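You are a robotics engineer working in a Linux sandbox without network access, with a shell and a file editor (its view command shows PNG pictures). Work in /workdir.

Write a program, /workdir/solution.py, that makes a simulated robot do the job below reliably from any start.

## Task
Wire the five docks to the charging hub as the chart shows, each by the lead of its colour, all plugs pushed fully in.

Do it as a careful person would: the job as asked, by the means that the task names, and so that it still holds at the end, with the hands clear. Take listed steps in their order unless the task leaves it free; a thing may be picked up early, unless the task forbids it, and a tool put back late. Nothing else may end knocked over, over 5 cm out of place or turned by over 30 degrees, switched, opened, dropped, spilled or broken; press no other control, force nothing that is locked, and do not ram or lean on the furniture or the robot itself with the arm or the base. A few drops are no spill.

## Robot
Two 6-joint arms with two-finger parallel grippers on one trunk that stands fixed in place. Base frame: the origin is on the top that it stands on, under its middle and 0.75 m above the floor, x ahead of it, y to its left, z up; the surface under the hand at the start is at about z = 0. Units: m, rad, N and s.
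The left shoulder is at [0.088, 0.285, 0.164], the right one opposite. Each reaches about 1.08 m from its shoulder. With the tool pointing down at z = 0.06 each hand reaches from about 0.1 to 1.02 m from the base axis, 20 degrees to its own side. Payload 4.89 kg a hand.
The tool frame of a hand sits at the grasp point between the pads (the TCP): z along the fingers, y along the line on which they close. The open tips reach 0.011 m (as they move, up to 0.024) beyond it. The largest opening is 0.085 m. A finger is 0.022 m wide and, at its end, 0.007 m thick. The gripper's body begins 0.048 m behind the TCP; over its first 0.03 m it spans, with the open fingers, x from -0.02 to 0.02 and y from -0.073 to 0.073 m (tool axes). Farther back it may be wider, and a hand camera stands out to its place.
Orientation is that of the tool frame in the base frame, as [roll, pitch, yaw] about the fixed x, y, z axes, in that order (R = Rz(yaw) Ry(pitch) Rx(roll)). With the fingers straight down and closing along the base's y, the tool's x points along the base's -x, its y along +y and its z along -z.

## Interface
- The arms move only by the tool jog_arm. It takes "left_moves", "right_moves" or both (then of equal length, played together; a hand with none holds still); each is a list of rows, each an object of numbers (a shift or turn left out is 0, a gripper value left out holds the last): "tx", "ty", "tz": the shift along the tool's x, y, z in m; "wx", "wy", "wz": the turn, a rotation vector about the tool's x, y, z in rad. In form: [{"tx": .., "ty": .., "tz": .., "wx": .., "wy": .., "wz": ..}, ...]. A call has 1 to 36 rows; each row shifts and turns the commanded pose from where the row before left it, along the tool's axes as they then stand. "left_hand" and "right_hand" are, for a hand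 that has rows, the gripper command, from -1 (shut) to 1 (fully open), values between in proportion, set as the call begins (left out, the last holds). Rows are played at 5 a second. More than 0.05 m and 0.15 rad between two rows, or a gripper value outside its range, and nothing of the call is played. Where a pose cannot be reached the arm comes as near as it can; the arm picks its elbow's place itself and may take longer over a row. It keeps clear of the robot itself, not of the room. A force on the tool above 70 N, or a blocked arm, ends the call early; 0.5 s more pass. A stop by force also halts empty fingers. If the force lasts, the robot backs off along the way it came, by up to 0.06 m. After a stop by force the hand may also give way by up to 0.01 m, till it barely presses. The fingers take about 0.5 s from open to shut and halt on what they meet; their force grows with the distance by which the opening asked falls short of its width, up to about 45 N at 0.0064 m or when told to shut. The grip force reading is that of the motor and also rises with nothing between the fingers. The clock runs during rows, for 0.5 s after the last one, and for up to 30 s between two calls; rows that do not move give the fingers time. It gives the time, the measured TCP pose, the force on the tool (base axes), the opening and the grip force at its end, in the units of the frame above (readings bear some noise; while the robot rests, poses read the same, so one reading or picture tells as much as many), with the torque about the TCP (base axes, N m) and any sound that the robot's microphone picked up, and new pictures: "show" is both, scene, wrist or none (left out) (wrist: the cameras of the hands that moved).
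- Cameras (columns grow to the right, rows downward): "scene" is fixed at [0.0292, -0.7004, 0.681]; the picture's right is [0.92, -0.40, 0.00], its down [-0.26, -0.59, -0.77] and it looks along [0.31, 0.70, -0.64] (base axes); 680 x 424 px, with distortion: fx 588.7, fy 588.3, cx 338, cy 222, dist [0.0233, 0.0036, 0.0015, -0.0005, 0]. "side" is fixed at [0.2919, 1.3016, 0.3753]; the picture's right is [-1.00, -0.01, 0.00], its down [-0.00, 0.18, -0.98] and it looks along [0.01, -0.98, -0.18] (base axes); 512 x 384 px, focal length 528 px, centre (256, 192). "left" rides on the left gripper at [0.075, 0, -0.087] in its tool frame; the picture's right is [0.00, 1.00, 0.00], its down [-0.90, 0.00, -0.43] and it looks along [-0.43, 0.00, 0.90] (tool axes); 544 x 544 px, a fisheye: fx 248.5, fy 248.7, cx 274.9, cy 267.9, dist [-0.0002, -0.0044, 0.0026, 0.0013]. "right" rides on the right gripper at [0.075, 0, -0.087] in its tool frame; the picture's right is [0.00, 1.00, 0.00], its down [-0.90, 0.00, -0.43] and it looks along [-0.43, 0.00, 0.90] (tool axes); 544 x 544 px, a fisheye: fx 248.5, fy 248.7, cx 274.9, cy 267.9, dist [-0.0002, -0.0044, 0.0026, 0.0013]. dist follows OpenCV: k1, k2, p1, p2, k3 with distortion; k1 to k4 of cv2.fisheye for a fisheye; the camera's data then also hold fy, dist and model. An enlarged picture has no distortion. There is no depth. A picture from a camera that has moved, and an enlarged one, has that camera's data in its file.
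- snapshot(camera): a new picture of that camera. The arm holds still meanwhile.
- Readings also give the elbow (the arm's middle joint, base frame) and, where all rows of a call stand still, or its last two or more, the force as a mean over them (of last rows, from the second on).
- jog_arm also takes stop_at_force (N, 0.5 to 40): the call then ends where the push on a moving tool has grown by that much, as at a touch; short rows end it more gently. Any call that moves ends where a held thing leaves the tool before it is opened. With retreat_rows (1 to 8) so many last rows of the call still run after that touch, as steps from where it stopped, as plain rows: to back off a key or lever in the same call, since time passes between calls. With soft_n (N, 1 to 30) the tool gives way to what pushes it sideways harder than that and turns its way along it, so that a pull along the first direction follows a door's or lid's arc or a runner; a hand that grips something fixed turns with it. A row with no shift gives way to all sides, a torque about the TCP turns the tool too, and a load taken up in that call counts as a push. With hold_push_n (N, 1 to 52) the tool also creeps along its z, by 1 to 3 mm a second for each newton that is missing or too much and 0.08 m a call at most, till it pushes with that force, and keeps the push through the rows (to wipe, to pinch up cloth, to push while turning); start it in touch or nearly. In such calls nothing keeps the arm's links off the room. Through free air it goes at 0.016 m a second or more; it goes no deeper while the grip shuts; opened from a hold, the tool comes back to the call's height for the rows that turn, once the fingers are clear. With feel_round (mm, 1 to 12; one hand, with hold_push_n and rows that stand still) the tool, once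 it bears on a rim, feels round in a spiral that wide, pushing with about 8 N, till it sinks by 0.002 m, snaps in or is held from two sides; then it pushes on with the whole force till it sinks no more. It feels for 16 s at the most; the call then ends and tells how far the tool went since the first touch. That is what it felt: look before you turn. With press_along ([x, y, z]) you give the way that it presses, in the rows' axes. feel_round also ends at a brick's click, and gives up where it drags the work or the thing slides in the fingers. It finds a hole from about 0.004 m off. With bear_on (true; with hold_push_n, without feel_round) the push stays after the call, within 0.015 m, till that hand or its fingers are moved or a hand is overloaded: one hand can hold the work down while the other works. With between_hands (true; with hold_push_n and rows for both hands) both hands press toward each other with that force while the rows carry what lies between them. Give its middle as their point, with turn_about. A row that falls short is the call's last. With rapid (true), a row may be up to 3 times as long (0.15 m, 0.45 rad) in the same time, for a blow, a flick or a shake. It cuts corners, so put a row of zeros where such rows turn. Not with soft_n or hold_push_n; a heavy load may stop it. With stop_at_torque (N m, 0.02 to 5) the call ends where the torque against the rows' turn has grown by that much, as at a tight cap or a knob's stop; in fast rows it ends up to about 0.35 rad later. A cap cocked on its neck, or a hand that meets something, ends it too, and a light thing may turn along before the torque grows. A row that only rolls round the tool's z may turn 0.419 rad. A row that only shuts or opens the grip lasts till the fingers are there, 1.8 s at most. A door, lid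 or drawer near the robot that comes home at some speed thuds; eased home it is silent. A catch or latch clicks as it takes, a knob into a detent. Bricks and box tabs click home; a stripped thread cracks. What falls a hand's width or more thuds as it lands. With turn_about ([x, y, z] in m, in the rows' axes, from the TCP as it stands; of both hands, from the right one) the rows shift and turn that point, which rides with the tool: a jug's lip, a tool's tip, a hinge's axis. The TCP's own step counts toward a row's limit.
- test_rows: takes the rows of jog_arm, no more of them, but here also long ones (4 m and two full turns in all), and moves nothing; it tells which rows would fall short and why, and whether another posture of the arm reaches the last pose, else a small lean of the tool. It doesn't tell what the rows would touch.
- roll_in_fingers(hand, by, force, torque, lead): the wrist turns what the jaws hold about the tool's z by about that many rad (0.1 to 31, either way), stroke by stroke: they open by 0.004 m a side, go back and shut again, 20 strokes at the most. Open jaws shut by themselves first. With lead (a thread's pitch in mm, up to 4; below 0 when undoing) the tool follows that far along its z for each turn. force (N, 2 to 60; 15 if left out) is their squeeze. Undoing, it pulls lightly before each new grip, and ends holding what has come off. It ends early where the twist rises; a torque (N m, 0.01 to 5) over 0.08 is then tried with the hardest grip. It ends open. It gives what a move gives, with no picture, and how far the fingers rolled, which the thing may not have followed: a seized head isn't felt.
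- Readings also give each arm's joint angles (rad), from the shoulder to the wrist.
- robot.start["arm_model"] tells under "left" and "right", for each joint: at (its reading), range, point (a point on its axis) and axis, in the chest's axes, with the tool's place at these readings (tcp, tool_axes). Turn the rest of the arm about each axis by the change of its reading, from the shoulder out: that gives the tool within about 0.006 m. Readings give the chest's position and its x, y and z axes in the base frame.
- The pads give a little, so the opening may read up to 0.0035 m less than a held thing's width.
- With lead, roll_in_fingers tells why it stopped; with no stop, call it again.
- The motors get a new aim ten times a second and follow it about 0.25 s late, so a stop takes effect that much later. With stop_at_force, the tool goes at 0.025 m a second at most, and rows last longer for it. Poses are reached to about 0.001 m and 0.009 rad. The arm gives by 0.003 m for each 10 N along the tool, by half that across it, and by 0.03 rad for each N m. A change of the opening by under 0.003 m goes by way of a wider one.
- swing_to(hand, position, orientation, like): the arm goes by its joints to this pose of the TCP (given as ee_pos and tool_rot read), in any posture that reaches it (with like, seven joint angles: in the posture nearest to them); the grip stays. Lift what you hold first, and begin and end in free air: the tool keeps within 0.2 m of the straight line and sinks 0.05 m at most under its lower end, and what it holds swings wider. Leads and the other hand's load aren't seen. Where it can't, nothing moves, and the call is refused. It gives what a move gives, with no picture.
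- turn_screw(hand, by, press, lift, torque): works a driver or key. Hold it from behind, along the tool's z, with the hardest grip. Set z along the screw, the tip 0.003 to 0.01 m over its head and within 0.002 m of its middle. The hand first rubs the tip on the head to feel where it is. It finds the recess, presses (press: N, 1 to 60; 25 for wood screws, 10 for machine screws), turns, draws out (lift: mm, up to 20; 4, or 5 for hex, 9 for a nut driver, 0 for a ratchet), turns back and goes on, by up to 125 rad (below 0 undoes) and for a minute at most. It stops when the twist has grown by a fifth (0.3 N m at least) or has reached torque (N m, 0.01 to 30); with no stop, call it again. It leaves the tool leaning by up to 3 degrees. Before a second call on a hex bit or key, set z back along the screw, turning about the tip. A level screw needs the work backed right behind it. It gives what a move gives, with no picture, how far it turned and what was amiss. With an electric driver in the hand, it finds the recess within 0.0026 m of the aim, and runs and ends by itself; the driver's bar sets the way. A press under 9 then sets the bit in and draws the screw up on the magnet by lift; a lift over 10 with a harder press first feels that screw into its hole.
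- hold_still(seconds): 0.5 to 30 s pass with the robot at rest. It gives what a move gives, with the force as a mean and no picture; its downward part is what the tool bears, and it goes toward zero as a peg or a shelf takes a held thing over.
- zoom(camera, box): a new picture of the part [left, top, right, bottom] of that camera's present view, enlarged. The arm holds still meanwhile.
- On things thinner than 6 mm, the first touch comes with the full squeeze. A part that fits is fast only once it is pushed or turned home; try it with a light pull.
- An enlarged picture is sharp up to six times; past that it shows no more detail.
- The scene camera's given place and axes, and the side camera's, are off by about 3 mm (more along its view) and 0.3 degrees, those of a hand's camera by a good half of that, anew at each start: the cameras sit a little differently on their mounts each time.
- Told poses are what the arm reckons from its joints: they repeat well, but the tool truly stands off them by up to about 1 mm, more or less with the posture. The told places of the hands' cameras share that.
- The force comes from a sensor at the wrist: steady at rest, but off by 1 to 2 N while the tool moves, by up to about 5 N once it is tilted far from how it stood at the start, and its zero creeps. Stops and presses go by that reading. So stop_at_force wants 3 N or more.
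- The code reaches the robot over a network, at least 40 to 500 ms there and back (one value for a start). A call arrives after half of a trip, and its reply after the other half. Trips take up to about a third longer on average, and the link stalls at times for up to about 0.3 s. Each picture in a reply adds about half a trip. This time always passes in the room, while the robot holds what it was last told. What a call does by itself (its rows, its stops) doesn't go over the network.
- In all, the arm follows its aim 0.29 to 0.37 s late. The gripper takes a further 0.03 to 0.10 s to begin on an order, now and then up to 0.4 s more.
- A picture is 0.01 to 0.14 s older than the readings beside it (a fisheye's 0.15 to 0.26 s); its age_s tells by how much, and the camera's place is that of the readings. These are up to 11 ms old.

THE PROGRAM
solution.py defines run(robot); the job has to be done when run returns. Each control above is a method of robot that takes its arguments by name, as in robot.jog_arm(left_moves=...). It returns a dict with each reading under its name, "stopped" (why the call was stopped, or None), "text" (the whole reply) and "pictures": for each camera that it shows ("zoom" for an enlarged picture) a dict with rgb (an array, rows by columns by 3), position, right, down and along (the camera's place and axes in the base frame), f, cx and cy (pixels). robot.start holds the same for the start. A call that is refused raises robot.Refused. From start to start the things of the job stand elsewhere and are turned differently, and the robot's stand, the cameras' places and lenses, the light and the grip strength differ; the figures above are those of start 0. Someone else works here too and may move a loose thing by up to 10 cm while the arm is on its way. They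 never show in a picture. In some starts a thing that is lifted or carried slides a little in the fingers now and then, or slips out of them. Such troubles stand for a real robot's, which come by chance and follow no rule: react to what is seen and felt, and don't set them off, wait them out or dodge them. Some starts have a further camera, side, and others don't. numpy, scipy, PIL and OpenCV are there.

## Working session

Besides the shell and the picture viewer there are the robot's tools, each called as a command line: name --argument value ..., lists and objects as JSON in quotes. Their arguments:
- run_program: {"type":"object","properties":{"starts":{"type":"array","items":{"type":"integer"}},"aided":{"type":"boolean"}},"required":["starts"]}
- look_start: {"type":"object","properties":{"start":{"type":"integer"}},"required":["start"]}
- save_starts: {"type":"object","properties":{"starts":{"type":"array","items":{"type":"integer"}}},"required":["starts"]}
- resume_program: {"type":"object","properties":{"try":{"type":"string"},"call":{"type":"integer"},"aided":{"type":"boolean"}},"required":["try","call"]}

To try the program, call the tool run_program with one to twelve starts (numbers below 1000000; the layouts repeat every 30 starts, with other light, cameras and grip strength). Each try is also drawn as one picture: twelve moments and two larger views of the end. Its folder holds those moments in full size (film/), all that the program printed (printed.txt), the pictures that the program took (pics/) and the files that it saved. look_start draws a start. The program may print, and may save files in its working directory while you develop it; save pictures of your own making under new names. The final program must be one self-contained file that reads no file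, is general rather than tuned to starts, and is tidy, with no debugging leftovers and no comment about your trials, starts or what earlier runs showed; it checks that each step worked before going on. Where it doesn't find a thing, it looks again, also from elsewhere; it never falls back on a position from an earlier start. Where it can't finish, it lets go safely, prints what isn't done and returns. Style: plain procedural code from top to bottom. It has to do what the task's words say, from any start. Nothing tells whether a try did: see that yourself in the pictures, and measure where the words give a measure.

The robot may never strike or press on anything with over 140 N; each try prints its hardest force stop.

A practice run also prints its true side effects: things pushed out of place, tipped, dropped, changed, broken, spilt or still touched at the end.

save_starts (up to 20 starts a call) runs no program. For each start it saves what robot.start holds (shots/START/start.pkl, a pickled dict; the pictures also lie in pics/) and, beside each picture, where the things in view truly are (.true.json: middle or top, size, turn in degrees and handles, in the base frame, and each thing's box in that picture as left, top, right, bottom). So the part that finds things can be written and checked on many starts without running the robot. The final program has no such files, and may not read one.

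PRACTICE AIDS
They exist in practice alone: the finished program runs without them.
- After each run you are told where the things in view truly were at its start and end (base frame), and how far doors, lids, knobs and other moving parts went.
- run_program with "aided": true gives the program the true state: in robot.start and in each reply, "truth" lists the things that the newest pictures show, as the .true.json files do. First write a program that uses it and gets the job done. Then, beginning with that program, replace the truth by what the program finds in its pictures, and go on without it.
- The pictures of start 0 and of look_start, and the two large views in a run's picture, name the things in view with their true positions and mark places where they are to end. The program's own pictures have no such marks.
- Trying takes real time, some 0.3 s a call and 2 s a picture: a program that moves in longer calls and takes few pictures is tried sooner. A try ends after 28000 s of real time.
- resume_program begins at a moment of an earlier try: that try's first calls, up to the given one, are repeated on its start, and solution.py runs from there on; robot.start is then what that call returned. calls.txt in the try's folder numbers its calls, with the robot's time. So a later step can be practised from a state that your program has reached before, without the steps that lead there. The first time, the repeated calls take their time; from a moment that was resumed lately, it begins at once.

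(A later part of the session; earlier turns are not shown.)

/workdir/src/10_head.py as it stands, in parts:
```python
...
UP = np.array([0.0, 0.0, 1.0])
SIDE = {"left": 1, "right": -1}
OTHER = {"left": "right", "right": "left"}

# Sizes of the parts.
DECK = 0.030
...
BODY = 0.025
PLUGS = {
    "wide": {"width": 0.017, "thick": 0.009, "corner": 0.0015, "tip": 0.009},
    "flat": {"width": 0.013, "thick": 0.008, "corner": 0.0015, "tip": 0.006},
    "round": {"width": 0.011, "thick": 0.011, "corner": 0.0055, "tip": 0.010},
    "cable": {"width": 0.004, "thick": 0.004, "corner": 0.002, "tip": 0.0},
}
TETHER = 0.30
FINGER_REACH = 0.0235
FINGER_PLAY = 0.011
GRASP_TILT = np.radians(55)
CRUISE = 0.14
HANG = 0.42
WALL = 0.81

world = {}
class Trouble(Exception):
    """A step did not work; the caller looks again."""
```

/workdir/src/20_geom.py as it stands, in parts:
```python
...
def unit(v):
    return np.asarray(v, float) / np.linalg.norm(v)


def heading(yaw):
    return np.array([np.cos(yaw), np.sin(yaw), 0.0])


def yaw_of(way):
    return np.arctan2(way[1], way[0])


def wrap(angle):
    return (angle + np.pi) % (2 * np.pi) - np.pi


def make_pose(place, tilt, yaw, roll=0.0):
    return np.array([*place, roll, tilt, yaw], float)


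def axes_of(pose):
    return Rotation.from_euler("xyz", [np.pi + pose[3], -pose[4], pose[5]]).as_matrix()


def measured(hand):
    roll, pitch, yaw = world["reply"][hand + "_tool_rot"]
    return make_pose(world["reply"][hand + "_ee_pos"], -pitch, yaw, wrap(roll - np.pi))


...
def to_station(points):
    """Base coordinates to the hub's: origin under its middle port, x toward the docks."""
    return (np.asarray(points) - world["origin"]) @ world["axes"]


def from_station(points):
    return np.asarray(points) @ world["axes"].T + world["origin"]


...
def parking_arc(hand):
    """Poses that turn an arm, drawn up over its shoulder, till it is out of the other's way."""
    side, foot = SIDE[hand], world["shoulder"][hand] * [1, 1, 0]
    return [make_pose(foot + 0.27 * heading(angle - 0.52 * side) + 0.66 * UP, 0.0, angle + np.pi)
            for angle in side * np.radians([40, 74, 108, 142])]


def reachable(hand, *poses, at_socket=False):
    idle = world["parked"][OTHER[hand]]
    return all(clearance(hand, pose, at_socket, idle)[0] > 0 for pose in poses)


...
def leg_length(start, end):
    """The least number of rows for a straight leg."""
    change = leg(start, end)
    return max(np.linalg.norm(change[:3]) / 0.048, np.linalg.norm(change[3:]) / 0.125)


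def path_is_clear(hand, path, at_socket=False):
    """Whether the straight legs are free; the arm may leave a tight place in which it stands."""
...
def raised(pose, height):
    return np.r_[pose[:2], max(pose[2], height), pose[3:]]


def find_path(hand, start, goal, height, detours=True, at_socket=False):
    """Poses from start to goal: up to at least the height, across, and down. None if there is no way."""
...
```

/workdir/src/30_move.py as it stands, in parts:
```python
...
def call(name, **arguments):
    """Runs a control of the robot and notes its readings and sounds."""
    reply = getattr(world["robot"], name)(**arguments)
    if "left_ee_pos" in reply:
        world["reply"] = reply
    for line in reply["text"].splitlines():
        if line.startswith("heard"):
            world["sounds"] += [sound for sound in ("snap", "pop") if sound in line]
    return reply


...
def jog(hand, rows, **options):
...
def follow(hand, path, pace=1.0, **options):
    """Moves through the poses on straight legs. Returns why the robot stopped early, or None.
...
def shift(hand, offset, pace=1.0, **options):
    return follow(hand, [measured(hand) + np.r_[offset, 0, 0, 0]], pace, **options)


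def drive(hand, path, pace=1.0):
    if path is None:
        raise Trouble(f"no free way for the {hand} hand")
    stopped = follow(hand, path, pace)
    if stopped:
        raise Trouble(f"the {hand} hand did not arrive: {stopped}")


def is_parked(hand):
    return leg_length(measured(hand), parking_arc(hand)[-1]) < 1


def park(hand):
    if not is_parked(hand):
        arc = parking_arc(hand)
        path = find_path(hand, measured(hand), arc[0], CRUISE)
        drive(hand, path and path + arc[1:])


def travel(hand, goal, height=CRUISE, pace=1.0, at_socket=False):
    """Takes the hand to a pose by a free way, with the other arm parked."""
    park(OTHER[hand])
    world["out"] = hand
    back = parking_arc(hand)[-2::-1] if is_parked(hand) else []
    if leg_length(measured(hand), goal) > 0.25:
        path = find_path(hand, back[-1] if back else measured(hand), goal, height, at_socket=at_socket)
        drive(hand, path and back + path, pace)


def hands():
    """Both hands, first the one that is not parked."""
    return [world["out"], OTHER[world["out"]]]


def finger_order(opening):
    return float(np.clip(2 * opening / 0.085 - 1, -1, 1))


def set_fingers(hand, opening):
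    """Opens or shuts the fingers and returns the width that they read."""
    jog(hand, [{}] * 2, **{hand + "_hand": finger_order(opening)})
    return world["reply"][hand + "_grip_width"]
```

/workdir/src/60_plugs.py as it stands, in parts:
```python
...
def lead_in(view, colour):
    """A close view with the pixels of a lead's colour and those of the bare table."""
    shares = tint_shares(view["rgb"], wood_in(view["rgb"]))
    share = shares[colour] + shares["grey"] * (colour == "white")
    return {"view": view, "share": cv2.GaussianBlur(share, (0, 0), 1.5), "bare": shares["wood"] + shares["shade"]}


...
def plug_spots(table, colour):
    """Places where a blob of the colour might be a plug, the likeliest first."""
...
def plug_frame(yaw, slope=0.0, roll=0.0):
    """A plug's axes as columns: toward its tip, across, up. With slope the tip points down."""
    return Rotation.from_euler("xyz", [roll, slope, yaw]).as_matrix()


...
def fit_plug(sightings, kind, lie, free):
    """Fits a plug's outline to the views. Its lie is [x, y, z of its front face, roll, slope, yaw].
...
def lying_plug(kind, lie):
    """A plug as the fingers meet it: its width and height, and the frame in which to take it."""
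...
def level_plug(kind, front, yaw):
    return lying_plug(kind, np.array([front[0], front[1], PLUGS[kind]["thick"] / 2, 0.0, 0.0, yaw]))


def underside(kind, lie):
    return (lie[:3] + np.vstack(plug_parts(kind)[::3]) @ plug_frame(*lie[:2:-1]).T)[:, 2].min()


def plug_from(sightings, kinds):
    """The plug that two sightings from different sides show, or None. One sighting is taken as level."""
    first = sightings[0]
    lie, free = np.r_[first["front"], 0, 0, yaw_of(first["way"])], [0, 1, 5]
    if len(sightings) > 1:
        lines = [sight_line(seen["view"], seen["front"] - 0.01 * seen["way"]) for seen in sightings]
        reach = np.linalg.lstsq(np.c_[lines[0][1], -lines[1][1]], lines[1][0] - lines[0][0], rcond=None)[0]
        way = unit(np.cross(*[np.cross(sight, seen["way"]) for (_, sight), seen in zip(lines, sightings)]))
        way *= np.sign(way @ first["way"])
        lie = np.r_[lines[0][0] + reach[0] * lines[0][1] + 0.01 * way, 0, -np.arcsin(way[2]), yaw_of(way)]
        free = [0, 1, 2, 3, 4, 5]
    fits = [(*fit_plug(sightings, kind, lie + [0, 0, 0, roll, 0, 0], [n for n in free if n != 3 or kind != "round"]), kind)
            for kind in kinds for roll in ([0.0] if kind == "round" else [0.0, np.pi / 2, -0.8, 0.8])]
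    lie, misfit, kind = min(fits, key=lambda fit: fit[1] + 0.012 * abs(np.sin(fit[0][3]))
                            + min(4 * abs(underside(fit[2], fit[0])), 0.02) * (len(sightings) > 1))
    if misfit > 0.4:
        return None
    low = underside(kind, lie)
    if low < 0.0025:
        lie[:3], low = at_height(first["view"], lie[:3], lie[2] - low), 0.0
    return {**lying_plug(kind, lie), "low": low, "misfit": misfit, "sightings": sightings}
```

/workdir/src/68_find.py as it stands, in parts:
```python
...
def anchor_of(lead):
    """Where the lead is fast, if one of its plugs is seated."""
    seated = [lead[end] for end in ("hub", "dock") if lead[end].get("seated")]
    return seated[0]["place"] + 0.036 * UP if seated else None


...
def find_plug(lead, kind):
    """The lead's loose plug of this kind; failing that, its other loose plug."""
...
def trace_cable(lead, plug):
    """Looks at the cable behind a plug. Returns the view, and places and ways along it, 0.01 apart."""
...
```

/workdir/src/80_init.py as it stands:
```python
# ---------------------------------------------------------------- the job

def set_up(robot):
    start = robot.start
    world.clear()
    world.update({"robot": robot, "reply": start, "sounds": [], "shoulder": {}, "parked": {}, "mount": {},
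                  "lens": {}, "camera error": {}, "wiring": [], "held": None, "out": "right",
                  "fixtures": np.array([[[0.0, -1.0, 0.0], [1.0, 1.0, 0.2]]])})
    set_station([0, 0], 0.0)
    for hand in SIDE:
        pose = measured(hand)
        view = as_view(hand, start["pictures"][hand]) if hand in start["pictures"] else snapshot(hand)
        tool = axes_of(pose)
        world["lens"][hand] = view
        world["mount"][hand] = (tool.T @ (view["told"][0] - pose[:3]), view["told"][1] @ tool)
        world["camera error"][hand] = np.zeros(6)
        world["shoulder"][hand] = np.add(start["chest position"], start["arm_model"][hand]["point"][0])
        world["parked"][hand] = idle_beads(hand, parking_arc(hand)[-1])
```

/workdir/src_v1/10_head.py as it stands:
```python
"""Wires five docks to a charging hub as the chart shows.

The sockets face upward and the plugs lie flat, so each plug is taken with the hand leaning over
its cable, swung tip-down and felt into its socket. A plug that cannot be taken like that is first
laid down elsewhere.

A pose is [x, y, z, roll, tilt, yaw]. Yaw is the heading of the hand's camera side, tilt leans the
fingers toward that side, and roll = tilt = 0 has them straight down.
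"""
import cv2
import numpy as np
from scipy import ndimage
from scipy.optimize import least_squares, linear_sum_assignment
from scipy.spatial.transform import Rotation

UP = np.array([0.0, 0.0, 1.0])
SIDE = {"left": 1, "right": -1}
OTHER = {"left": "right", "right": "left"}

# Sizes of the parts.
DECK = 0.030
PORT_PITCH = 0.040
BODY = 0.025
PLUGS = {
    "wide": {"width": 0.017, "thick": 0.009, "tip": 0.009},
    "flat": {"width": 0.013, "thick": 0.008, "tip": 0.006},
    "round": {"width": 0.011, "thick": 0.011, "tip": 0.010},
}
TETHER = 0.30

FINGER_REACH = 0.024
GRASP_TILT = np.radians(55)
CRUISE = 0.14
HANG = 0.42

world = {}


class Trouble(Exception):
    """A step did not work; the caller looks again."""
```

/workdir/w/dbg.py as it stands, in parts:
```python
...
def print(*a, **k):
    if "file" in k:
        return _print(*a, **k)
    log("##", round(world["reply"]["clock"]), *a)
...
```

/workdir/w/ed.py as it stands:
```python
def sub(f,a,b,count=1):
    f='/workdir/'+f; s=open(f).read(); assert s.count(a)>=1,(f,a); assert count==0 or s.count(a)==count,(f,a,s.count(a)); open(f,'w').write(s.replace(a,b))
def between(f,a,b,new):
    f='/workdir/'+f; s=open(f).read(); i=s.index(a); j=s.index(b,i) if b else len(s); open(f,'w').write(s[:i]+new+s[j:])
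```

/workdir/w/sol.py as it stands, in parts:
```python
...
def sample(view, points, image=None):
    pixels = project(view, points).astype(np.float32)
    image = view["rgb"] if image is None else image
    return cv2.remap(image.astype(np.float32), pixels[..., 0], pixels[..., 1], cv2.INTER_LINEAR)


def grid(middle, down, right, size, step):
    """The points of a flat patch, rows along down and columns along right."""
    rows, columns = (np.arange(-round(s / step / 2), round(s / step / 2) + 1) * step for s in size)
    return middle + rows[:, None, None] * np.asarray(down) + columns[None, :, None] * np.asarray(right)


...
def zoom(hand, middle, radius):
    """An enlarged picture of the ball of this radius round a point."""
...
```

```bash
cd /workdir && cat w/x_wd.py w/x_skew.py; cat w/ed.py w/pk.py; cat w/t11.py; cat w/off.py
```

```text
def xsetup(robot):
    world.clear()
    world.update({"robot": robot, "reply": robot.start, "sounds": [], "held": None, "wiring": [],
                  "shoulder": {h: np.array([0.06, 0.42 * SIDE[h], 0.164]) for h in SIDE}})
def tr(r):
    return [(t["name"][:7], t["centre"], t["tilt"]) for t in r.get("truth") or [] if "plug" in t["name"] and t["centre"][2] > 0.02]
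def run(robot):
    xsetup(robot)
    hand = min(SIDE, key=lambda h: measured(h)[2])
    def rep(tag):
        r = world["reply"]
        s = robot.snapshot(camera=hand)
        print(tag, r["clock"], measured(hand).round(3), r[hand + "_force"], r[hand + "_torque"], r["stopped"], world["sounds"], [t for t in tr(s) if t[0][:2] in ("bl", "gr")])
    set_fingers(hand, world["reply"][hand + "_grip_width"] + FINGER_PLAY)
    ax = axes_of(measured(hand))[:, 2]
    shift(hand, -0.045 * ax, 0.7); rep("back")
    a = measured(hand)
    shift(hand, (0.25 - a[2]) * UP, stop_at_force=3); rep("up"); print(world["reply"]["text"][:600])
    follow(hand, [a], 0.7)
    shift(hand, [0, 0.1, 0.04], stop_at_force=3); rep("side")
    shift(hand, (0.25 - measured(hand)[2]) * UP, stop_at_force=3); rep("up")


def true_front(t):
    a=np.radians(t['yaw'])+np.pi/2; L=t['size'][2]
    return np.array(t['centre'])+heading(a)*(0.036-L/2),a
def run(robot):
    set_up(robot)
    set_station([0.3238, 0.0], 0.0); world["fixtures"] = FIXTURES
    T = {t["name"]: t for t in robot.start["truth"]}
    n = 0
    for name in [c + k for k in (" wide plug", " small plug") for c in ("blue", "green", "white", "red", "yellow")]:
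        if name not in T: continue
        kind = "wide" if "wide" in name else "round" if name[0] in "by" else "flat"
        for skew in (15, -15, 25, -25):
            f, a = true_front(T[name]); a2 = a + np.radians(skew)
            p = level_plug(kind, f - 0.018 * heading(a) + 0.018 * heading(a2), a2)
            pose = grasp_pose(p)
            hand = next((h for h in hands() if can_grasp(h, pose)), None)
            if not hand or n > 11: continue
            n += 1
            try:
                travel(hand, above(pose, 0.03), at_socket=True)
            except Trouble as t:
                print(t); continue
            set_fingers(hand, p["width"] + FINGER_PLAY + 0.003)
            follow(hand, [pose], stop_at_force=6)
            w = set_fingers(hand, 0)
            r = call("zoom", camera=hand, box=[202, 233, 344, 375])
            t = next(t for t in r["truth"] if t["name"] == name)
            g, b = true_front(t)
            print(name, skew, "w", w, "yaw err", round(np.degrees(wrap(b - a2))), "tilt", t["tilt"], "pos", (p["frame"].T @ (g - p["front"]) * 1e3).round(1))
            let_go(hand)
            T.update({t["name"]: t for t in call("snapshot", camera=hand)["truth"]})
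def sub(f,a,b,count=1):
    f='/workdir/'+f; s=open(f).read(); assert s.count(a)>=1,(f,a); assert count==0 or s.count(a)==count,(f,a,s.count(a)); open(f,'w').write(s.replace(a,b))
def between(f,a,b,new):
    f='/workdir/'+f; s=open(f).read(); i=s.index(a); j=s.index(b,i) if b else len(s); open(f,'w').write(s[:i]+new+s[j:])
# usage: pk.py run:pic,pic run:pic ... [cols scale]
from off import *
fs=[];lab=[];cols=6;sc=0.5
for a in sys.argv[1:]:
    if a.startswith('c='): cols=int(a[2:]); continue
    if a.startswith('s='): sc=float(a[2:]); continue
    run,ps=a.split(':'); P=pics(run)
    for p in ps.split(','):
        for q in (range(int(p.split('-')[0]),int(p.split('-')[1])+1) if '-' in p[1:] else [int(p)]):
            fs.append(P[q-1] if q>0 else P[q]); lab.append(f"{run.split('start')[1]} p{q}")
cv2.imwrite('m.png',montage(fs,cols,sc,lab))
from off import *
import time, pickle
class R: pass
r=R(); r.start=pickle.load(open('/workdir/shots/1/start.pkl','rb'))
rs=records('011_start31'); k=[i for i,x in enumerate(rs) if 'zoom' not in x['file']][3]
set_up(r); set_station(rs[k]['origin'],rs[k]['yaw']); world['fixtures']=FIXTURES
for h in SIDE: world['camera error'][h]=np.array(rs[k]['cam'][h])
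world['table']=table_map(view_of(rs[k]))
sock={'place':from_station([0,0,DECK]),'kind':'wide'}
for c in ('blue','red','green','white'):
    f,a=true_front(rs[k]['T'][c+' wide plug'])
    p=level_plug('wide',f,a); t0=time.time()
    print(c,f,np.degrees(a),hands_for(p,sock),steep_grasp(p),time.time()-t0)
    L=lies_from(f-0.13*p['way'],0.13,f*[1,1,0],c)
    for n,(fr,w) in enumerate(L):
        if easy_for(sock,fr,w): print('  ',n,len(L),fr,np.degrees(yaw_of(w)),time.time()-t0); break
    seen=sight_plug(view_of(rs[k]),c,f-0.0125*p['way'])
    print([q.round(2) for q in islice(side_views('right',{'view':view_of(rs[k]),'front':f,'way':p['way']}),0,25,24)])
print(socket_pose(sock,grip_on(p,GRASP_TILT)), grasp_pose(level_plug('wide',[0,0],0)))
import glob, json, os, sys
import numpy as np, cv2
G={}
src=''.join(open(f).read() for f in sorted(glob.glob('/workdir/src/*.py')))
exec(compile(src,'srcall','exec'),globals())
np.set_printoptions(precision=4, suppress=True, linewidth=200)
from montage import montage
def load_view(f,hand=None):
    f=f.replace('.png','')
    p=json.load(open(f+'.json'))
    p['rgb']=cv2.imread(f+'.png')[:,:,::-1].copy()
    if hand is None: hand='left' if f.endswith('left') else 'right'
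    return as_view(hand,p)
def fresh():
    world.clear(); world.update({"camera error":{h:np.zeros(6) for h in SIDE},"origin":np.zeros(3),"axes":np.eye(3),"yaw":0.0,"wiring":[]})
def pics(run):
    return [x for x in sorted(glob.glob(f'/workdir/runs/{run}/pics/*.png')) if '/000_' not in x]
def bgr(im,gain=1): 
    im=np.clip(np.asarray(im,float)*gain,0,255).astype(np.uint8)
    return im[:,:,::-1].copy() if im.ndim==3 else cv2.cvtColor(im,cv2.COLOR_GRAY2BGR)
def records(run):
    fs=pics(run); rs=[json.loads(l) for l in open(f'/workdir/runs/{run}/truth.jsonl')]
    assert len(fs)==len(rs),(len(fs),len(rs))
    T={}
    for f,r in zip(fs,rs):
        r['file']=f
        for t in r['truth'] or []: T[t['name']]=t
        r['T']=dict(T)
    return rs
def view_of(r): return load_view(r['file'],r['hand'])
def restore(r):
    fresh(); set_station(r['origin'],r['yaw'])
    for h in SIDE: world['camera error'][h]=np.array(r['cam'][h])
FIX=np.array([[[-0.036,-0.125,0],[0.023,0.125,0.03]],[[0.088,-0.32,0],[0.2,0.32,0.033]],[[0.15,-0.32,0],[0.2,0.32,0.19]],[[0.23,-0.35,0],[0.5,0.35,0.15]],[[0.29,-0.35,0],[0.5,0.35,0.28]]])
def true_front(t):
    a=np.radians(t['yaw'])+np.pi/2; L=t['size'][2]
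    return np.array(t['centre'])+heading(a)*(0.036-L/2),a
def calibrate(rs):
    restore(rs[1]); S=[]
    for r in rs:
        if r['tag'].startswith('cal'): S+=spot_ports(view_of(r))
    fit_hub(S); world['fixtures']=FIX
```

```bash
cd /workdir && ls runs/ | tail -20 && ls runs/012_start54 runs/012_start54/film && cd w && python3 pk.py 012_start54:-1,-2 012_start34:-1,-2 012_start31:-1,-2 c=3 s=0.9; cat ../src/50_station.py | head -130
```

```text
009_start39
009_start45
009_start46
009_start55
010_start30
010_start31
011_start30
011_start31
011_start34
011_start45
012_start31
012_start34
012_start37
012_start45
012_start54
012_start56
013_start34
014_start34
015_start34
016_start34
runs/012_start54:
calls.txt
film
film.png
log.txt
pics
printed.txt
solution.py
truth.jsonl

runs/012_start54/film:
00_0s.png
01_40s.png
02_81s.png
03_142s.png
04_201s.png
05_294s.png
06_416s.png
07_579s.png
08_760s.png
09_943s.png
10_1113s.png
11_1302s.png
# ---------------------------------------------------------------- the hub and the docks

def top_view(view, middle, size, step):
    """A level patch as the robot faces it: its points, and the picture laid onto them."""
    points = grid(np.asarray(middle, float), -world["axes"][:, 0], -world["axes"][:, 1], size, step)
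    return points, sample(view, points)


def box_shape(size, step, length, width, turn=0.0):
    """A soft-edged rectangle in the middle of a patch, its length across the columns."""
    down, right = grid(np.zeros(2), [1, 0], [0, 1], size, step).transpose(2, 0, 1)
    along, across = right * np.cos(turn) - down * np.sin(turn), right * np.sin(turn) + down * np.cos(turn)
    inside = np.minimum(length / 2 - abs(along), width / 2 - abs(across))
    return np.clip(inside / step + 0.5, 0, 1).astype(np.float32)


def disc_shape(size, step, diameter):
    radius = np.linalg.norm(grid(np.zeros(2), [1, 0], [0, 1], size, step), axis=2)
    return np.clip((diameter / 2 - radius) / step + 0.5, 0, 1).astype(np.float32)


def likeness(image, pattern, noise):
    """Normalised correlation of a pattern centred on each pixel; contrast under the noise counts little."""
    image, pattern = image.astype(np.float32), (pattern - pattern.mean()).astype(np.float32)
    mean, square = (cv2.blur(part, pattern.shape[::-1]) for part in (image, image * image))
    spread = np.sqrt(np.maximum(square - mean * mean, 0) + noise ** 2)
    return cv2.filter2D(image, -1, pattern / pattern.size / pattern.std()) / spread


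def peak(score):
    """Row and column of the highest score, between the pixels, and that score."""
    row, column = np.unravel_index(np.argmax(score[1:-1, 1:-1]), np.subtract(score.shape, 2))
    near = score[row:row + 3, column:column + 3]
    offsets = [np.clip((a - c) / min(2 * (a - 2 * b + c), -1e-9), -0.5, 0.5) for a, b, c in (near[:, 1], near[1])]
    return row + 1 + offsets[0], column + 1 + offsets[1], float(near[1, 1])


def set_station(place, yaw):
    world["origin"] = np.array([place[0], place[1], 0.0])
    world["axes"] = Rotation.from_euler("z", yaw).as_matrix()
    world["yaw"] = yaw


def spot_hub(view):
    """Sets the station's frame roughly, from the hub's dark top. False if the view does not show it."""
    set_station([0, 0], 0.0)
    step, size = 0.002, (0.12, 0.28)
    points, image = top_view(view, [0.33, 0.0, DECK], (0.5, 0.8), step)
    grey = image.mean(axis=2)
    dark = np.clip((0.7 - grey / np.median(grey)) / 0.25, 0, 1)
    fits = [(*peak(likeness(dark, box_shape(size, step, 0.215, 0.06, yaw), 0.1)), yaw)
            for yaw in np.arange(-0.4, 0.41, 0.01)]
    row, column, score, yaw = max(fits, key=lambda fit: fit[2])
    set_station(grid_point(points, row, column) + 0.006 * heading(yaw), yaw)
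    return score > 0.7


def spot_docks(view):
    """The rough places of the five sockets, dark spots on white, from left to right; or None."""
    step, size = 0.001, (0.036, 0.036)
    points, image = top_view(view, from_station([0.11, 0.0, DECK]), (0.12, 0.8), step)
    blue = cv2.GaussianBlur(image[..., 2], (0, 0), 1.0)
    ring = (disc_shape(size, step, 0.034) - disc_shape(size, step, 0.02) > 0.5).astype(np.uint8)
    score = (cv2.erode(blue, ring) - blue) / np.median(blue)
    places = []
    for _ in range(5):
        row, column, contrast = peak(score)
        if contrast < 0.2:
            return None
        places.append(grid_point(points, row, column))
        score[:, max(int(column) - 60, 0):int(column) + 60] = -1
    return sorted(places, key=lambda place: -to_station(place)[1])


def port_places(station):
    """The five ports from left to right, for a hub at [x, y, yaw]."""
    return np.r_[station[:2], DECK] + np.outer(np.arange(2, -3, -1) * PORT_PITCH, heading(station[2] + np.pi / 2))


def spot_ports(view):
    """The light rims of the hub's ports that the view shows, as (view, port from the left, pixel)."""
    step, size = 0.00025, (0.012, 0.02)
    points, image = top_view(view, from_station([0, 0, DECK]), (0.05, 0.22), step)
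    grey = np.log(image.mean(axis=2) + 10)
    rim = box_shape(size, step, 0.0149, 0.007) - box_shape(size, step, 0.0134, 0.0058)
    score = likeness(cv2.GaussianBlur(grey, (0, 0), 0.8), cv2.GaussianBlur(rim, (0, 0), 1.2), 0.03)
    pitch, reach = round(PORT_PITCH / step), round(0.015 / step)
    found = []
    for port in range(5):
        first = score.shape[1] // 2 + (port - 2) * pitch - reach
        row, column, fit = peak(score[:, first:first + 2 * reach])
        if fit > 0.5:
            found.append((view, port, project(view, grid_point(points, row, first + column))))
    return found


def fit_hub(sightings):
    """Finds the hub's place together with how each hand's camera sits on its mount."""
    spread = np.tile([0.0017] * 3 + [0.003] * 3, 2)

    def misses(guess):
        world["camera error"] = {"left": guess[3:9], "right": guess[9:15]}
        ports, lines = port_places(guess), []
        for view, port, pixel in sightings:
            near = project(view, ports[port] + np.array([[0, 0, 0], [0.001, 0, 0], [0, 0.001, 0]]))
            lines.append(np.linalg.solve((near[1:] - near[0]).T, pixel - near[0]))
        return np.r_[np.ravel(lines) / 0.7, guess[3:] / spread]

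    first = np.r_[world["origin"][:2], world["yaw"], np.zeros(12)]
    best = least_squares(misses, first, loss="soft_l1", x_scale=0.001).x
    set_station(best[:2], best[2])
    return np.median(abs(misses(best)[:-12])) * 0.0007


def spot_socket(view, rough):
    """A dock's socket: its place and the kind of plug that it takes; or None."""
    step, size = 0.00025, (0.016, 0.016)
    points, image = top_view(view, rough, (0.04, 0.04), step)
    dark = -image.mean(axis=2)
    shapes = {"flat": box_shape(size, step, 0.01, 0.004), "round": disc_shape(size, step, 0.007)}
    fits = [(*peak(likeness(dark, shape, 5.0)), kind) for kind, shape in shapes.items()]
    row, column, score, kind = max(fits, key=lambda fit: fit[2])
    return {"place": grid_point(points, row, column), "kind": kind} if score > 0.8 else None
```

View /workdir/w/m.png

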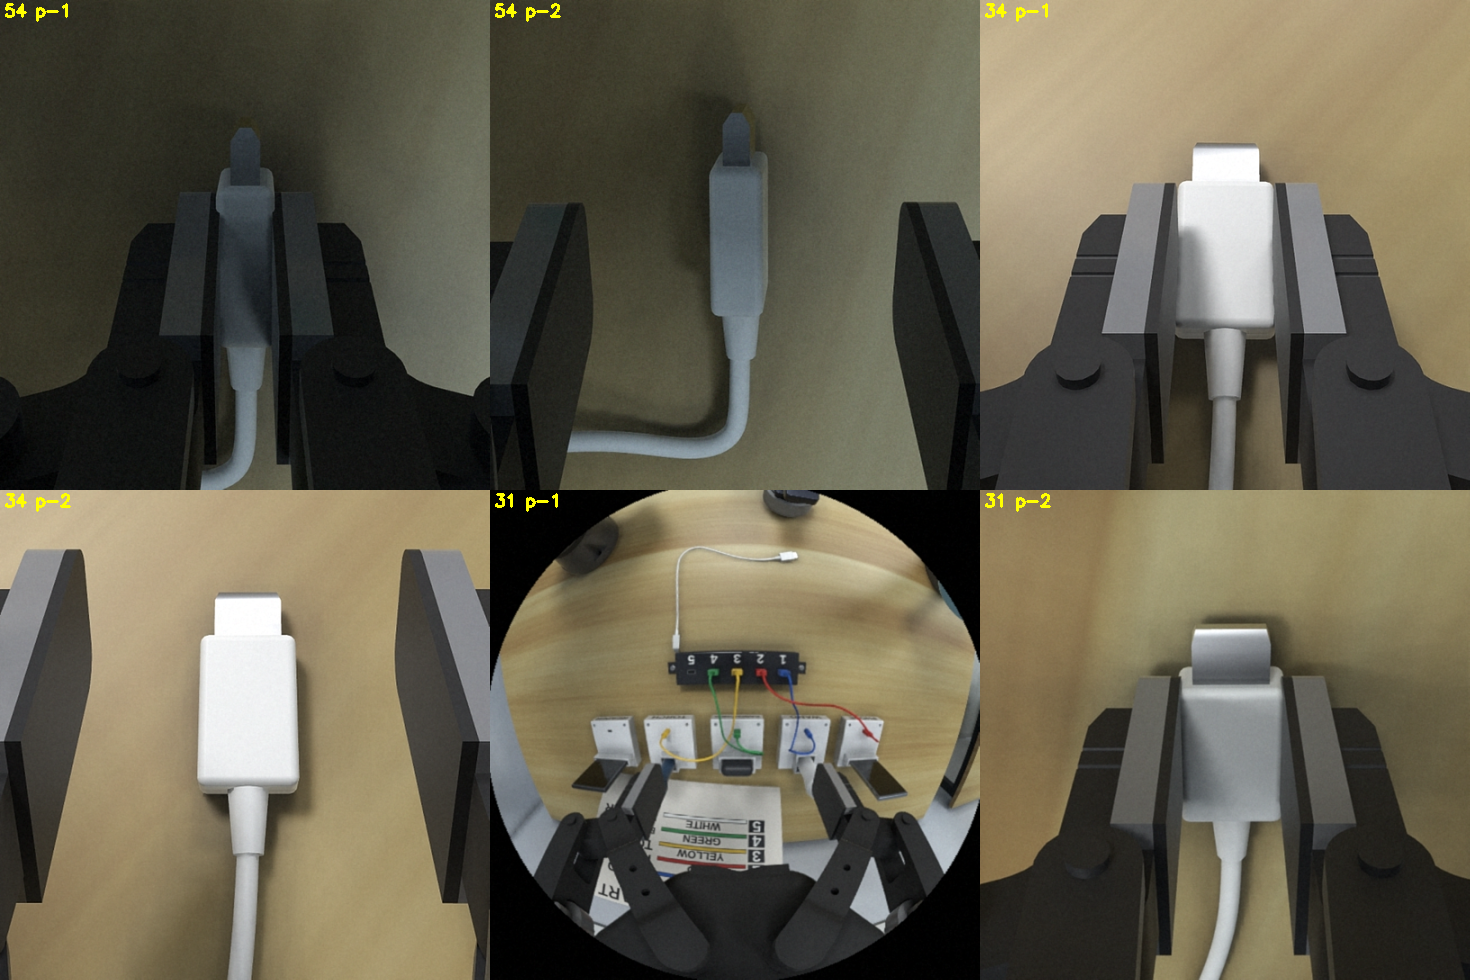

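```bash
cd /workdir && cp -r src w/src_bak_012 && cat > src/70_handle.py <<'EOF'
# ---------------------------------------------------------------- grips

def above(pose, height):
    return pose + np.r_[0, 0, height, 0, 0, 0]


def grip_on(plug, lean, about_turn=0.0):
    """The tool's place and axes in a plug's frame, with the pads reaching nearly to its underside."""
    axes = axes_of(make_pose(np.zeros(3), lean, about_turn))
    tips = np.array([-0.0107, 0.0, min(0.0015, plug["height"] / 6) - plug["height"] / 2 + 0.011 * abs(np.sin(lean))])
    return tips - FINGER_REACH * axes[:, 2], axes


def hand_at(front, frame, grip):
    """The hand's pose for a plug in this grip with its front face at a place."""
    roll, pitch, yaw = Rotation.from_matrix(frame @ grip[1]).as_euler("xyz")
    return make_pose(front + frame @ grip[0], -pitch, yaw, wrap(roll - np.pi))


def over_floor(pose, width, floor):
    """The pose, raised till fingers that stand open round this width are clear of a floor."""
    half = (width + FINGER_PLAY) / 2 + 0.007
    corners = np.array([[x, y, FINGER_REACH] for x in (-0.011, 0.011) for y in (-half, half)])
    return above(pose, max(0.0, floor - (pose[:3] + corners @ axes_of(pose).T)[:, 2].min()))


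def grasp_pose(plug, lean=GRASP_TILT, about_turn=0.0, floor=0.0006):
    return over_floor(hand_at(plug["front"], plug["frame"], grip_on(plug, lean, about_turn)), plug["width"], floor)


def squared(plug, skew):
    """A plug as it will lie once fingers that are turned against it by the skew have shut."""
    yaw = plug["lie"][5] + skew
    front = plug["front"] - 0.018 * plug["way"] + (0.018 + 0.006 * abs(np.sin(skew))) * heading(yaw)
    return {**plug, **lying_plug(plug["kind"], np.r_[front, plug["lie"][3:5], yaw])}


def socket_pose(socket, grip, turn, offset=(0.0, 0.0, 0.0)):
    """The pose with the tip of the plug in the hand at this offset from a socket's mouth.

    With no turn the hand leans toward the robot; a quarter turn suits a plug that was taken on edge.
    """
    front = socket["place"] + world["axes"] @ offset + PLUGS[socket["kind"]]["tip"] * UP
    return hand_at(front, plug_frame(world["yaw"] + np.pi + turn, np.pi / 2), grip)


def can_grasp(hand, pose):
    return (reachable(hand, pose, above(pose, 0.04), at_socket=True)
            and reachable(hand, above(pose, 0.08), raised(pose, CRUISE)))


def ways_in(socket, plug):
    """The hands and turns with which a plug, taken as it lies, reaches the socket."""
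    grip, here, turns = grip_on(plug, GRASP_TILT), to_station(socket["place"]), [0.0]
    if plug["on edge"]:
        taken = {np.sign(here[1] - box[0, 1]) for box in world["wiring"] if box[0, 0] < here[0] + 0.03}
        turns = [side * np.pi / 2 for side in (1, -1) if side not in taken]
    return [(hand, turn) for hand in hands() for turn in turns if reachable(
        hand, socket_pose(socket, grip, turn), socket_pose(socket, grip, turn, HOVER), at_socket=True)]


def ease_for(socket, anchor):
    """A function that tells, from 0 to 1, how surely a plug laid at a place and way can be taken for the socket.

    A flat plug rolls onto its edge the more, the farther to the side its cable falls from the anchor.
    """
    able = [hand for hand, _ in ways_in(socket, level_plug(socket["kind"], np.zeros(3), 0.0))]

    def ease(front, way):
        poses = [grasp_pose(level_plug(socket["kind"], front, yaw_of(way) + turn)) for turn in np.radians([-40, -20, 0, 20, 40])]
        share = np.dot([any(can_grasp(hand, pose) for hand in able) for pose in poses], [0.1, 0.25, 0.3, 0.25, 0.1])
        if anchor is None or socket["kind"] != "flat":
            return share
        return share * np.clip(unit((anchor - front + 0.06 * way)[:2]) @ world["axes"][:2, 0], 0.3, 1)

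    return ease


def steep_grasp(plug, floor=0.0006):
    """Hand, lean and turn for taking a plug from as steeply above as may be; or None."""
    near = "left" if plug["front"][1] > 0 else "right"
    for tilt in np.radians([0, 12, -12, 24, -24, 36, -36]):
        for hand in hands() if abs(plug["front"][1]) < 0.12 else (near, OTHER[near]):
            for turn in sorted((0.0, np.pi), key=lambda turn: np.cos(plug["lie"][5] + turn)):
                lean = np.clip(tilt + np.cos(turn) * plug["lie"][4], -0.9, 0.9)
                if can_grasp(hand, grasp_pose(plug, lean, turn, floor)):
                    return hand, lean, turn
    return None


def crowded(plug, seen, behind, length, skew=0.0):
    """Whether something lies where the fingertips come down beside a plug."""
    across, half = np.cross(UP, plug["way"]), plug["width"] / 2 + 0.0095 + 0.008 * abs(np.sin(skew))
    for side in (-1, 1):
        middle = plug["front"] * [1, 1, 0] - behind * plug["way"] + side * half * across
        patch = grid(middle + 0.003 * UP, plug["way"], across, (length, 0.009), 0.0005)
        if (sample(seen["view"], patch, seen["bare"]) < 0.4).mean() > 0.03:
            return True
    return False


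# ---------------------------------------------------------------- taking up and laying down

def look_again(hand, lead, plug):
    """The plug as the hand that hovers over it sees it."""
    view = zoom(hand, plug["front"] - BODY / 2 * plug["way"], 0.04)
    lie, misfit = fit_plug([lead_in(view, lead["colour"])], plug["kind"], plug["lie"], [0, 1, 5])
    if misfit > MISFIT or np.linalg.norm(lie[:3] - plug["front"]) > 0.008:
        raise Trouble("the plug is no longer where it was")
    return {**plug, **lying_plug(plug["kind"], lie)}


def grasp(hand, lead, plug, lean, about_turn=0.0, floor=0.0006, short=0.0015, skew=0.0):
    """Shuts the fingers on a plug or a cable; they may come to rest by so much short of their aim."""
    travel(hand, above(grasp_pose(squared(plug, skew), lean, about_turn, floor), 0.04), at_socket=True)
    set_fingers(hand, 0.042)
    if plug["kind"] != "cable":
        plug = squared(look_again(hand, lead, plug), skew)
    pose, opening = grasp_pose(plug, lean, about_turn, floor), plug["width"] + FINGER_PLAY + 0.016 * abs(np.sin(skew))
    follow(hand, [above(pose, 0.02)], **{hand + "_hand": finger_order(opening)})
    if follow(hand, [pose], stop_at_force=6) and measured(hand)[2] > pose[2] + short:
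        shift(hand, 0.05 * UP)
        raise Trouble("the fingers came down on something")
    width, pose = set_fingers(hand, 0.0), measured(hand)
    place = plug["frame"].T @ (pose[:3] - plug["front"]) * [1, 0, 1]
    world["held"] = {"hand": hand, "lead": lead, "plug": plug, "width": width, "anchor": anchor_of(lead),
                     "slack": TETHER - plug.get("from plug", 0.0), "grip": (place, grip_on(plug, lean, about_turn)[1])}
    if not 0.3 * plug["width"] < width < 0.021:
        let_go(hand)
        raise Trouble(f"the fingers hold {width * 1000:.0f} mm")


def loosen(hand):
    world["held"] = None
    set_fingers(hand, world["reply"][hand + "_grip_width"] + FINGER_PLAY)


def drawn_back(pose, distance):
    return pose - np.r_[distance * axes_of(pose)[:, 2], 0, 0, 0]


def let_go(hand):
    """Opens the fingers a little and draws them back."""
    loosen(hand)
    back = drawn_back(measured(hand), 0.035)
    up = raised(back, CRUISE)
    follow(hand, [back, up] if path_is_clear(hand, [back, up], at_socket=True) else [back], 0.7)


def room_at(colour, *places):
    """How much bare table there is round each of the places, the lead of this colour aside."""
    points, shares, hidden = world["table"]
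    bare = (cv2.blur(shares["wood"] + shares["shade"] + shares[colour], (3, 3)) > 0.5) & ~hidden
    room = ndimage.distance_transform_edt(bare) * 0.0015
    return [ndimage.map_coordinates(room, ((some - points[0, 0]) @ -world["axes"][:, :2] / 0.0015).T, order=1)
            for some in places]


def lies_for(held, start, source, reach, trail, rate):
    """Places and ways for what a hand holds, the best first.

    Whatever is drawn over the table ends up pointing away from the source of its cable, which should be
    that reach away. A plug may trail behind the hand.
    """
    lead, farthest = held["lead"], world["origin"][0]
    fronts = grid(np.array([farthest / 2 + 0.05, 0, 0]), [1, 0, 0], [0, 1, 0], (farthest - 0.08, 0.72), 0.02).reshape(-1, 3)
    out = (fronts - source) * [1, 1, 0]
    lengths, moves = np.linalg.norm(out, axis=1) + 1e-6, np.linalg.norm((fronts - start)[:, :2], axis=1)
    ways = out / lengths[:, None]
    tips, rears, tails, cables = room_at(lead["colour"], *(fronts - back * ways for back in (-0.005, 0.03, trail, 0.08)))
    room = np.min([tips, rears, tails], axis=0)
    worth = np.minimum(room, 0.035) + 0.4 * np.minimum(cables, 0.015) - 0.15 * np.maximum(reach - lengths, 0) - 0.04 * moves
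    own = [spot for spot in plug_spots(world["table"], lead["colour"])[:2] if np.linalg.norm((spot - start)[:2]) > 0.035]
    for spot in own + lead["tried"]:
        worth -= 0.7 * np.maximum(0.05 - np.linalg.norm(fronts - 0.01 * ways - spot, axis=1), 0)
    fit = (room > 0.012) & (moves > 0.05)
    if held["anchor"] is not None:
        fit &= np.linalg.norm((fronts - held["anchor"])[:, :2], axis=1) < held["slack"] - 0.04
    ranked = sorted(np.flatnonzero(fit), key=lambda n: -worth[n] - 0.06 * rate(fronts[n], ways[n]))
    return [(fronts[n], ways[n]) for n in ranked]


def lay_down(hand, source, reach, rate, trail=0.0):
    """Draws what the hand holds to bare table, to a lie that rates well, and lets go. False if there is none.

    It is kept low, since a cable that hangs from a level plug stays bent. A plug on edge is tipped over,
    against the twist of its cable.
    """
    held, start = world["held"], measured(hand)
    plug, rolls = held["plug"], [0.0]
    if plug["kind"] in ("wide", "flat") and held["width"] < 0.0105:
        twist = plug["roll"] if held["anchor"] is None else (source - held["anchor"]) @ world["axes"][:, 1]
        rolls = np.copysign(0.8, twist) * np.array([-1, 1])
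    lies = lies_for(held, start[:3], source, reach, trail, rate)
    for roll, (front, way) in [*product(rolls[:1], lies[:25]), *product(rolls[1:], lies[:25]), *product(rolls, lies[25:])]:
        pose = hand_at(front + plug["height"] / 2 * UP, plug_frame(yaw_of(way), 0.0, roll), held["grip"])
        pose = over_floor(pose, plug["width"], 0.001)
        low = min(start[2], pose[2] + plug["low"]) + 0.03
        path = can_grasp(hand, pose) and find_path(hand, start, above(pose, 0.02), low, detours=start[2] > low)
        if path:
            drive(hand, path, 0.5)
            follow(hand, [above(pose, -0.001)], stop_at_force=4)
            held["lead"]["last seen"] = front - trail * way
            held["lead"]["tried"].append(front)
            let_go(hand)
            return True
    return False


def move_plug(lead, plug, socket):
    """Takes a plug from above and lays it where it can be taken for the socket."""
    floor = plug["low"] + (0.0043 if crowded(plug, plug["sightings"][0], 0.0107, 0.026) else 0.0006)
    choice = steep_grasp(plug, floor)
    if not choice:
        return False
    hand, lean, turn = choice
    grasp(hand, lead, plug, lean, turn, floor, short=plug["low"] + plug["height"] - 0.003 - floor)
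    source = plug["front"] - 0.13 * plug["way"]
    if plug["kind"] != socket["kind"]:
        return lay_down(hand, source, 0.32, lambda front, way: 1)
    return lay_down(hand, source, 0.13, ease_for(socket, anchor_of(lead)))


def tow_plug(lead, plug, socket):
    """Draws a plug that the fingers cannot get at into the open by its cable."""
    seen, stretch = trace_cable(lead, plug)
    places = [{**level_plug("cable", place + 0.0107 * way, yaw_of(way)), "low": 0.0, "from plug": 0.03 + 0.01 * number}
              for number, (place, way) in enumerate(stretch) if number > 1]
    for cable in sorted(places, key=lambda cable: abs(cable["from plug"] - 0.08) + crowded(cable, seen, 0.0107, 0.026)):
        choice, trail = steep_grasp(cable), cable["from plug"]
        if choice:
            grasp(choice[0], lead, cable, *choice[1:], short=0.005)
            return lay_down(choice[0], plug["front"], trail + 0.1, lambda front, way: bool(
                steep_grasp(level_plug(plug["kind"], front - trail * way, yaw_of(-way)))), trail)
    return False


def free_hand(socket):
    """After a step that failed: lays down what a hand still holds."""
    held = world["held"]
    if not held:
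        return
    hand, source = held["hand"], held["lead"]["last seen"] if held["anchor"] is None else held["anchor"]
    try:
        if not lay_down(hand, source, 0.2, ease_for(socket, held["anchor"])):
            raise Trouble("no place to lay the plug")
    except Trouble as trouble:
        print(trouble)
        world["held"] = None
        shift(hand, (0.03 - measured(hand)[2]) * UP, stop_at_force=4)
        let_go(hand)


EOF
cat > src/75_plug.py <<'EOF'
# ---------------------------------------------------------------- plugging in

def hang_pose(place, yaw, height=HANG):
    return make_pose([place[0], place[1], height], 0.0, yaw)


def side_of(place, other):
    """On which side of the other place a place lies: 1 for the left, -1 for the right."""
    return np.copysign(1, (place - other) @ world["axes"][:, 1])


def lift_whole(hand):
    """Lifts a lead by the plug in the hand till its other end hangs free."""
    pose = measured(hand)
    inward = np.array([0.3, 0.0]) - pose[:2]
    for share in (0.0, 0.2, 0.4, 0.7, 1.0):
        top = hang_pose(pose[:2] + share * inward, pose[5])
        path = reachable(hand, top) and find_path(hand, pose, top, 0.1)
        if path:
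            return drive(hand, path, 0.5)
    raise Trouble("no room to lift the lead")


def bring_to_hub(hand, lead, turn):
    """Carries a lead by its wide plug toward the hub, setting the other plug down where it is easily taken.

    The cable is laid to one side, so that it does not fall over the hand.
    """
    port = lead["hub"]["place"] * [1, 1, 0]
    ease, side = ease_for(lead["dock"], port), side_of(lead["dock"]["place"], port)
    lift_whole(hand)
    choices = [(sign * bearing, reach) for sign in (1, -1) for bearing in np.radians(range(30, 91, 10))
               for reach in (0.18, 0.22, 0.25) if sign * turn <= 0]
    bearings, reaches = np.transpose(choices)
    ahead, signs = world["yaw"] + np.pi + bearings, np.sign(bearings)
    fronts = port + (reaches[:, None] + 0.02) * [heading(yaw) for yaw in ahead + 0.14 * signs]
    ways = np.array([heading(yaw) for yaw in ahead - 0.23 * signs])
    worth = (np.minimum(np.min(room_at(lead["colour"], fronts, fronts - 0.035 * ways), axis=0), 0.04)
             - 0.006 * abs(bearings + 0.7 * side) - 0.1 * abs(reaches - 0.22)
             + [0.04 * ease(front, way) for front, way in zip(fronts, ways)])
    for best in np.argsort(-worth):
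        trail = [hang_pose(port + (reaches[best] - back) * heading(ahead[best]), world["yaw"] + signs[best] * np.pi / 2, height)
                 for back, height in ((0.02, HANG), (0.04, 0.3), (0.21, 0.15))]
        path = reachable(hand, *trail) and path_is_clear(hand, trail) and find_path(hand, measured(hand), trail[0], HANG)
        if path:
            drive(hand, path, 0.35)
            drive(hand, trail[1:], 0.4)
            lead["last seen"] = fronts[best]
            return
    raise Trouble("no place for the lead's other end")


def lift_tethered(hand):
    pose, anchor = measured(hand), world["held"]["anchor"]
    nearer = raised(pose + np.r_[0.2 * (anchor - pose[:3])[:2], 0, 0, 0, 0], CRUISE)
    for path in ([above(pose, 0.04), nearer], [raised(pose, CRUISE)]):
        if path_is_clear(hand, [pose, *path], at_socket=True):
            return drive(hand, path, 0.5)
    raise Trouble("no room to lift the plug")


def bring_round(hand, socket, turn):
    """Takes a plug whose other end is seated to its socket from the far side, keeping the cable drawn out."""
    held = world["held"]
    anchor, goal = to_station(held["anchor"]), to_station(socket["place"])
    lift_tethered(hand)
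    for spread in (0.17, 0.1):
        y = anchor[1] + side_of(socket["place"], held["anchor"]) * max(spread, abs(goal[1] - anchor[1]))
        bend = [make_pose(from_station([-0.03, y, 0.2]), 0.26, world["yaw"] + np.pi + turn),
                socket_pose(socket, held["grip"], turn, [-0.03, y - goal[1], 0.11]),
                socket_pose(socket, held["grip"], turn, HOVER)]
        path = (reachable(hand, bend[0]) and path_is_clear(hand, bend, at_socket=True)
                and find_path(hand, measured(hand), bend[0], CRUISE))
        if path:
            return drive(hand, path + bend[1:], 0.5)


def press(hand, force, rows=3, **options):
    down = axes_of(measured(hand)).T @ -UP
    return jog(hand, [{}] * rows, hold_push_n=force, press_along=[float(part) for part in down], **options)


def plug_in(hand, socket, turn):
    """Feels the plug in the hand into a socket and pushes it home, till it snaps in.

    The tip first touches the deck beside the socket, which tells its height and whether a cable lies there.
    """
    grip = world["held"]["grip"]

    def at(*offset):
        return socket_pose(socket, grip, turn, offset)

    travel(hand, at(*HOVER), 0.5)
    for ahead, aside, radius in ((-0.012, 0.0, 4), (0.012, 0.0, 5), (-0.012, 0.008, 7), (0.012, -0.008, 10)):
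        follow(hand, [at(ahead, aside, 0.015)], 0.4, stop_at_force=8)
        if not follow(hand, [at(ahead, aside, -0.008)], 0.05, stop_at_force=3):
            break
        deck = measured(hand)[2] - at(0, 0, 0)[2]
        if deck < 0.0032 or radius > 5:
            sweep = [(ahead, aside), (0, 0)] if radius == 4 else [(ahead, aside), (-ahead, 0), (0, 0)]
            follow(hand, [at(*place, deck + 0.002) for place in sweep], 0.2)
            world["sounds"].discard("snap")
            follow(hand, [at(0, 0, deck - 0.003)], 0.04, stop_at_force=3)
            press(hand, 16, feel_round=radius)
            if "snap" not in world["sounds"] and measured(hand)[2] < at(0, 0, deck - 0.002)[2]:
                press(hand, 18, rows=15, soft_n=2)
            if "snap" in world["sounds"]:
                return
        shift(hand, 0.02 * UP, 0.2)
    shift(hand, 0.06 * UP, 0.4)
    raise Trouble("the plug did not go in")


def leave_plug(hand, side):
    """Lets go of a seated plug and leaves it to one side, so that its cable slips off the fingers."""
    loosen(hand)
    follow(hand, [drawn_back(measured(hand), 0.045)], stop_at_force=6)
    back = measured(hand)
    for aside in side * np.array([0.09, 0.05, -0.09, -0.05, 0.0]):
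        out = back + np.r_[world["axes"] @ [0, aside, 0.035], 0, 0, 0]
        path = [out, raised(out, 0.25)]
        if path_is_clear(hand, [back, *path], at_socket=True):
            if not follow(hand, path, stop_at_force=4):
                return
            follow(hand, [out, back] if measured(hand)[2] > out[2] else [back], 0.5)


def mark_seated(socket, seated):
    socket["seated"] = seated
    world["wiring"] = [to_station(lead[end]["place"]) + [[-0.006, -0.01, -DECK], [0.006, 0.01, 0.045]]
                       for lead in world["leads"] for end in ENDS if lead[end].get("seated")]


def seat_plug(lead, plug, socket):
    """Takes a plug as it lies and puts it into the socket. False if it does not lie well for that."""
    if plug["kind"] != socket["kind"]:
        return False
    for skew, (hand, turn) in product(SKEWS, ways_in(socket, plug)):
        taken = squared(plug, skew)
        if can_grasp(hand, grasp_pose(taken)) and not crowded(taken, plug["sightings"][0], 0.019, 0.014, skew):
            break
    else:
        return False
    grasp(hand, lead, plug, GRASP_TILT, skew=skew)
    width, anchor = world["held"]["width"], anchor_of(lead)
    if abs(width - plug["width"]) > 0.0015:
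        let_go(hand)
        raise Trouble(f"the plug sits askew, {width * 1000:.0f} mm wide")
    if anchor is None:
        bring_to_hub(hand, lead, turn)
    else:
        bring_round(hand, socket, turn)
    plug_in(hand, socket, turn)
    mark_seated(socket, True)
    leave_plug(hand, side_of(socket["place"], lead["last seen"] if anchor is None else anchor))
    return True


def connect(lead, end):
    """Seats one end of a lead. A way of handling the plug that fails gives place to the next."""
    socket, before, ways, lead["tried"] = lead[end], np.zeros(3), [], []
    for _ in range(12):
        if socket.get("seated") or "pop" in world["sounds"]:
            break
        try:
            plug = find_plug(lead, socket["kind"])
            if not ways or np.linalg.norm(plug["front"] - before) > 0.015:
                before, ways = plug["front"], [seat_plug, move_plug, tow_plug]
            while ways and not ways.pop(0)(lead, plug, socket) and not world["held"]:
                pass
        except Trouble as trouble:
            print(f"{lead['colour']} lead, {end} end: {trouble}")
        free_hand(socket)
    return socket.get("seated")


EOF
python3 - <<'EOF'
import sys; sys.path.insert(0,'/workdir/w')
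from ed import *
sub('src/10_head.py','''GRASP_TILT = np.radians(55)
''','''GRASP_TILT = np.radians(55)
SKEWS = np.radians([0, 10, -10, 20, -20])
HOVER = (-0.012, 0.0, 0.07)
MISFIT = 0.3
''')
sub('src/10_head.py','''OTHER = {"left": "right", "right": "left"}
''','''OTHER = {"left": "right", "right": "left"}
ENDS = ("hub", "dock")
''')
sub('src/60_plugs.py','if misfit > 0.4:','if misfit > MISFIT:')
sub('src/68_find.py','for end in ("hub", "dock")','for end in ENDS',2)
sub('src/30_move.py','''world["sounds"] += [sound for sound in ("snap", "pop") if sound in line]''','''world["sounds"] |= {sound for sound in ("snap", "pop") if sound in line}''')
sub('src/80_init.py','"sounds": []','"sounds": set(), "leads": []')
between('src/30_move.py','def travel(','def hands(','''def travel(hand, goal, pace=1.0, at_socket=False):
    """Takes the hand to a pose by a free way, with the other arm parked; an empty hand goes higher."""
    park(OTHER[hand])
    world["out"] = hand
    back = parking_arc(hand)[-2::-1] if is_parked(hand) else []
    if leg_length(measured(hand), goal) > 0.25:
        start = back[-1] if back else measured(hand)
        heights = [CRUISE] if world["held"] else [CRUISE + 0.05, CRUISE]
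        path = next(filter(None, (find_path(hand, start, goal, height, at_socket=at_socket) for height in heights)), None)
        drive(hand, path and back + path, pace)


''')
EOF
grep -n "carry\|travel(" src/*.py
```

```text
src/30_move.py:77:def travel(hand, goal, pace=1.0, at_socket=False):
src/65_survey.py:19:                travel(hand, pose)
src/68_find.py:30:            travel(hand, pose)
src/70_handle.py:115:    travel(hand, above(grasp_pose(squared(plug, skew), lean, about_turn, floor), 0.04), at_socket=True)
src/75_plug.py:93:    travel(hand, at(*HOVER), 0.5)
```

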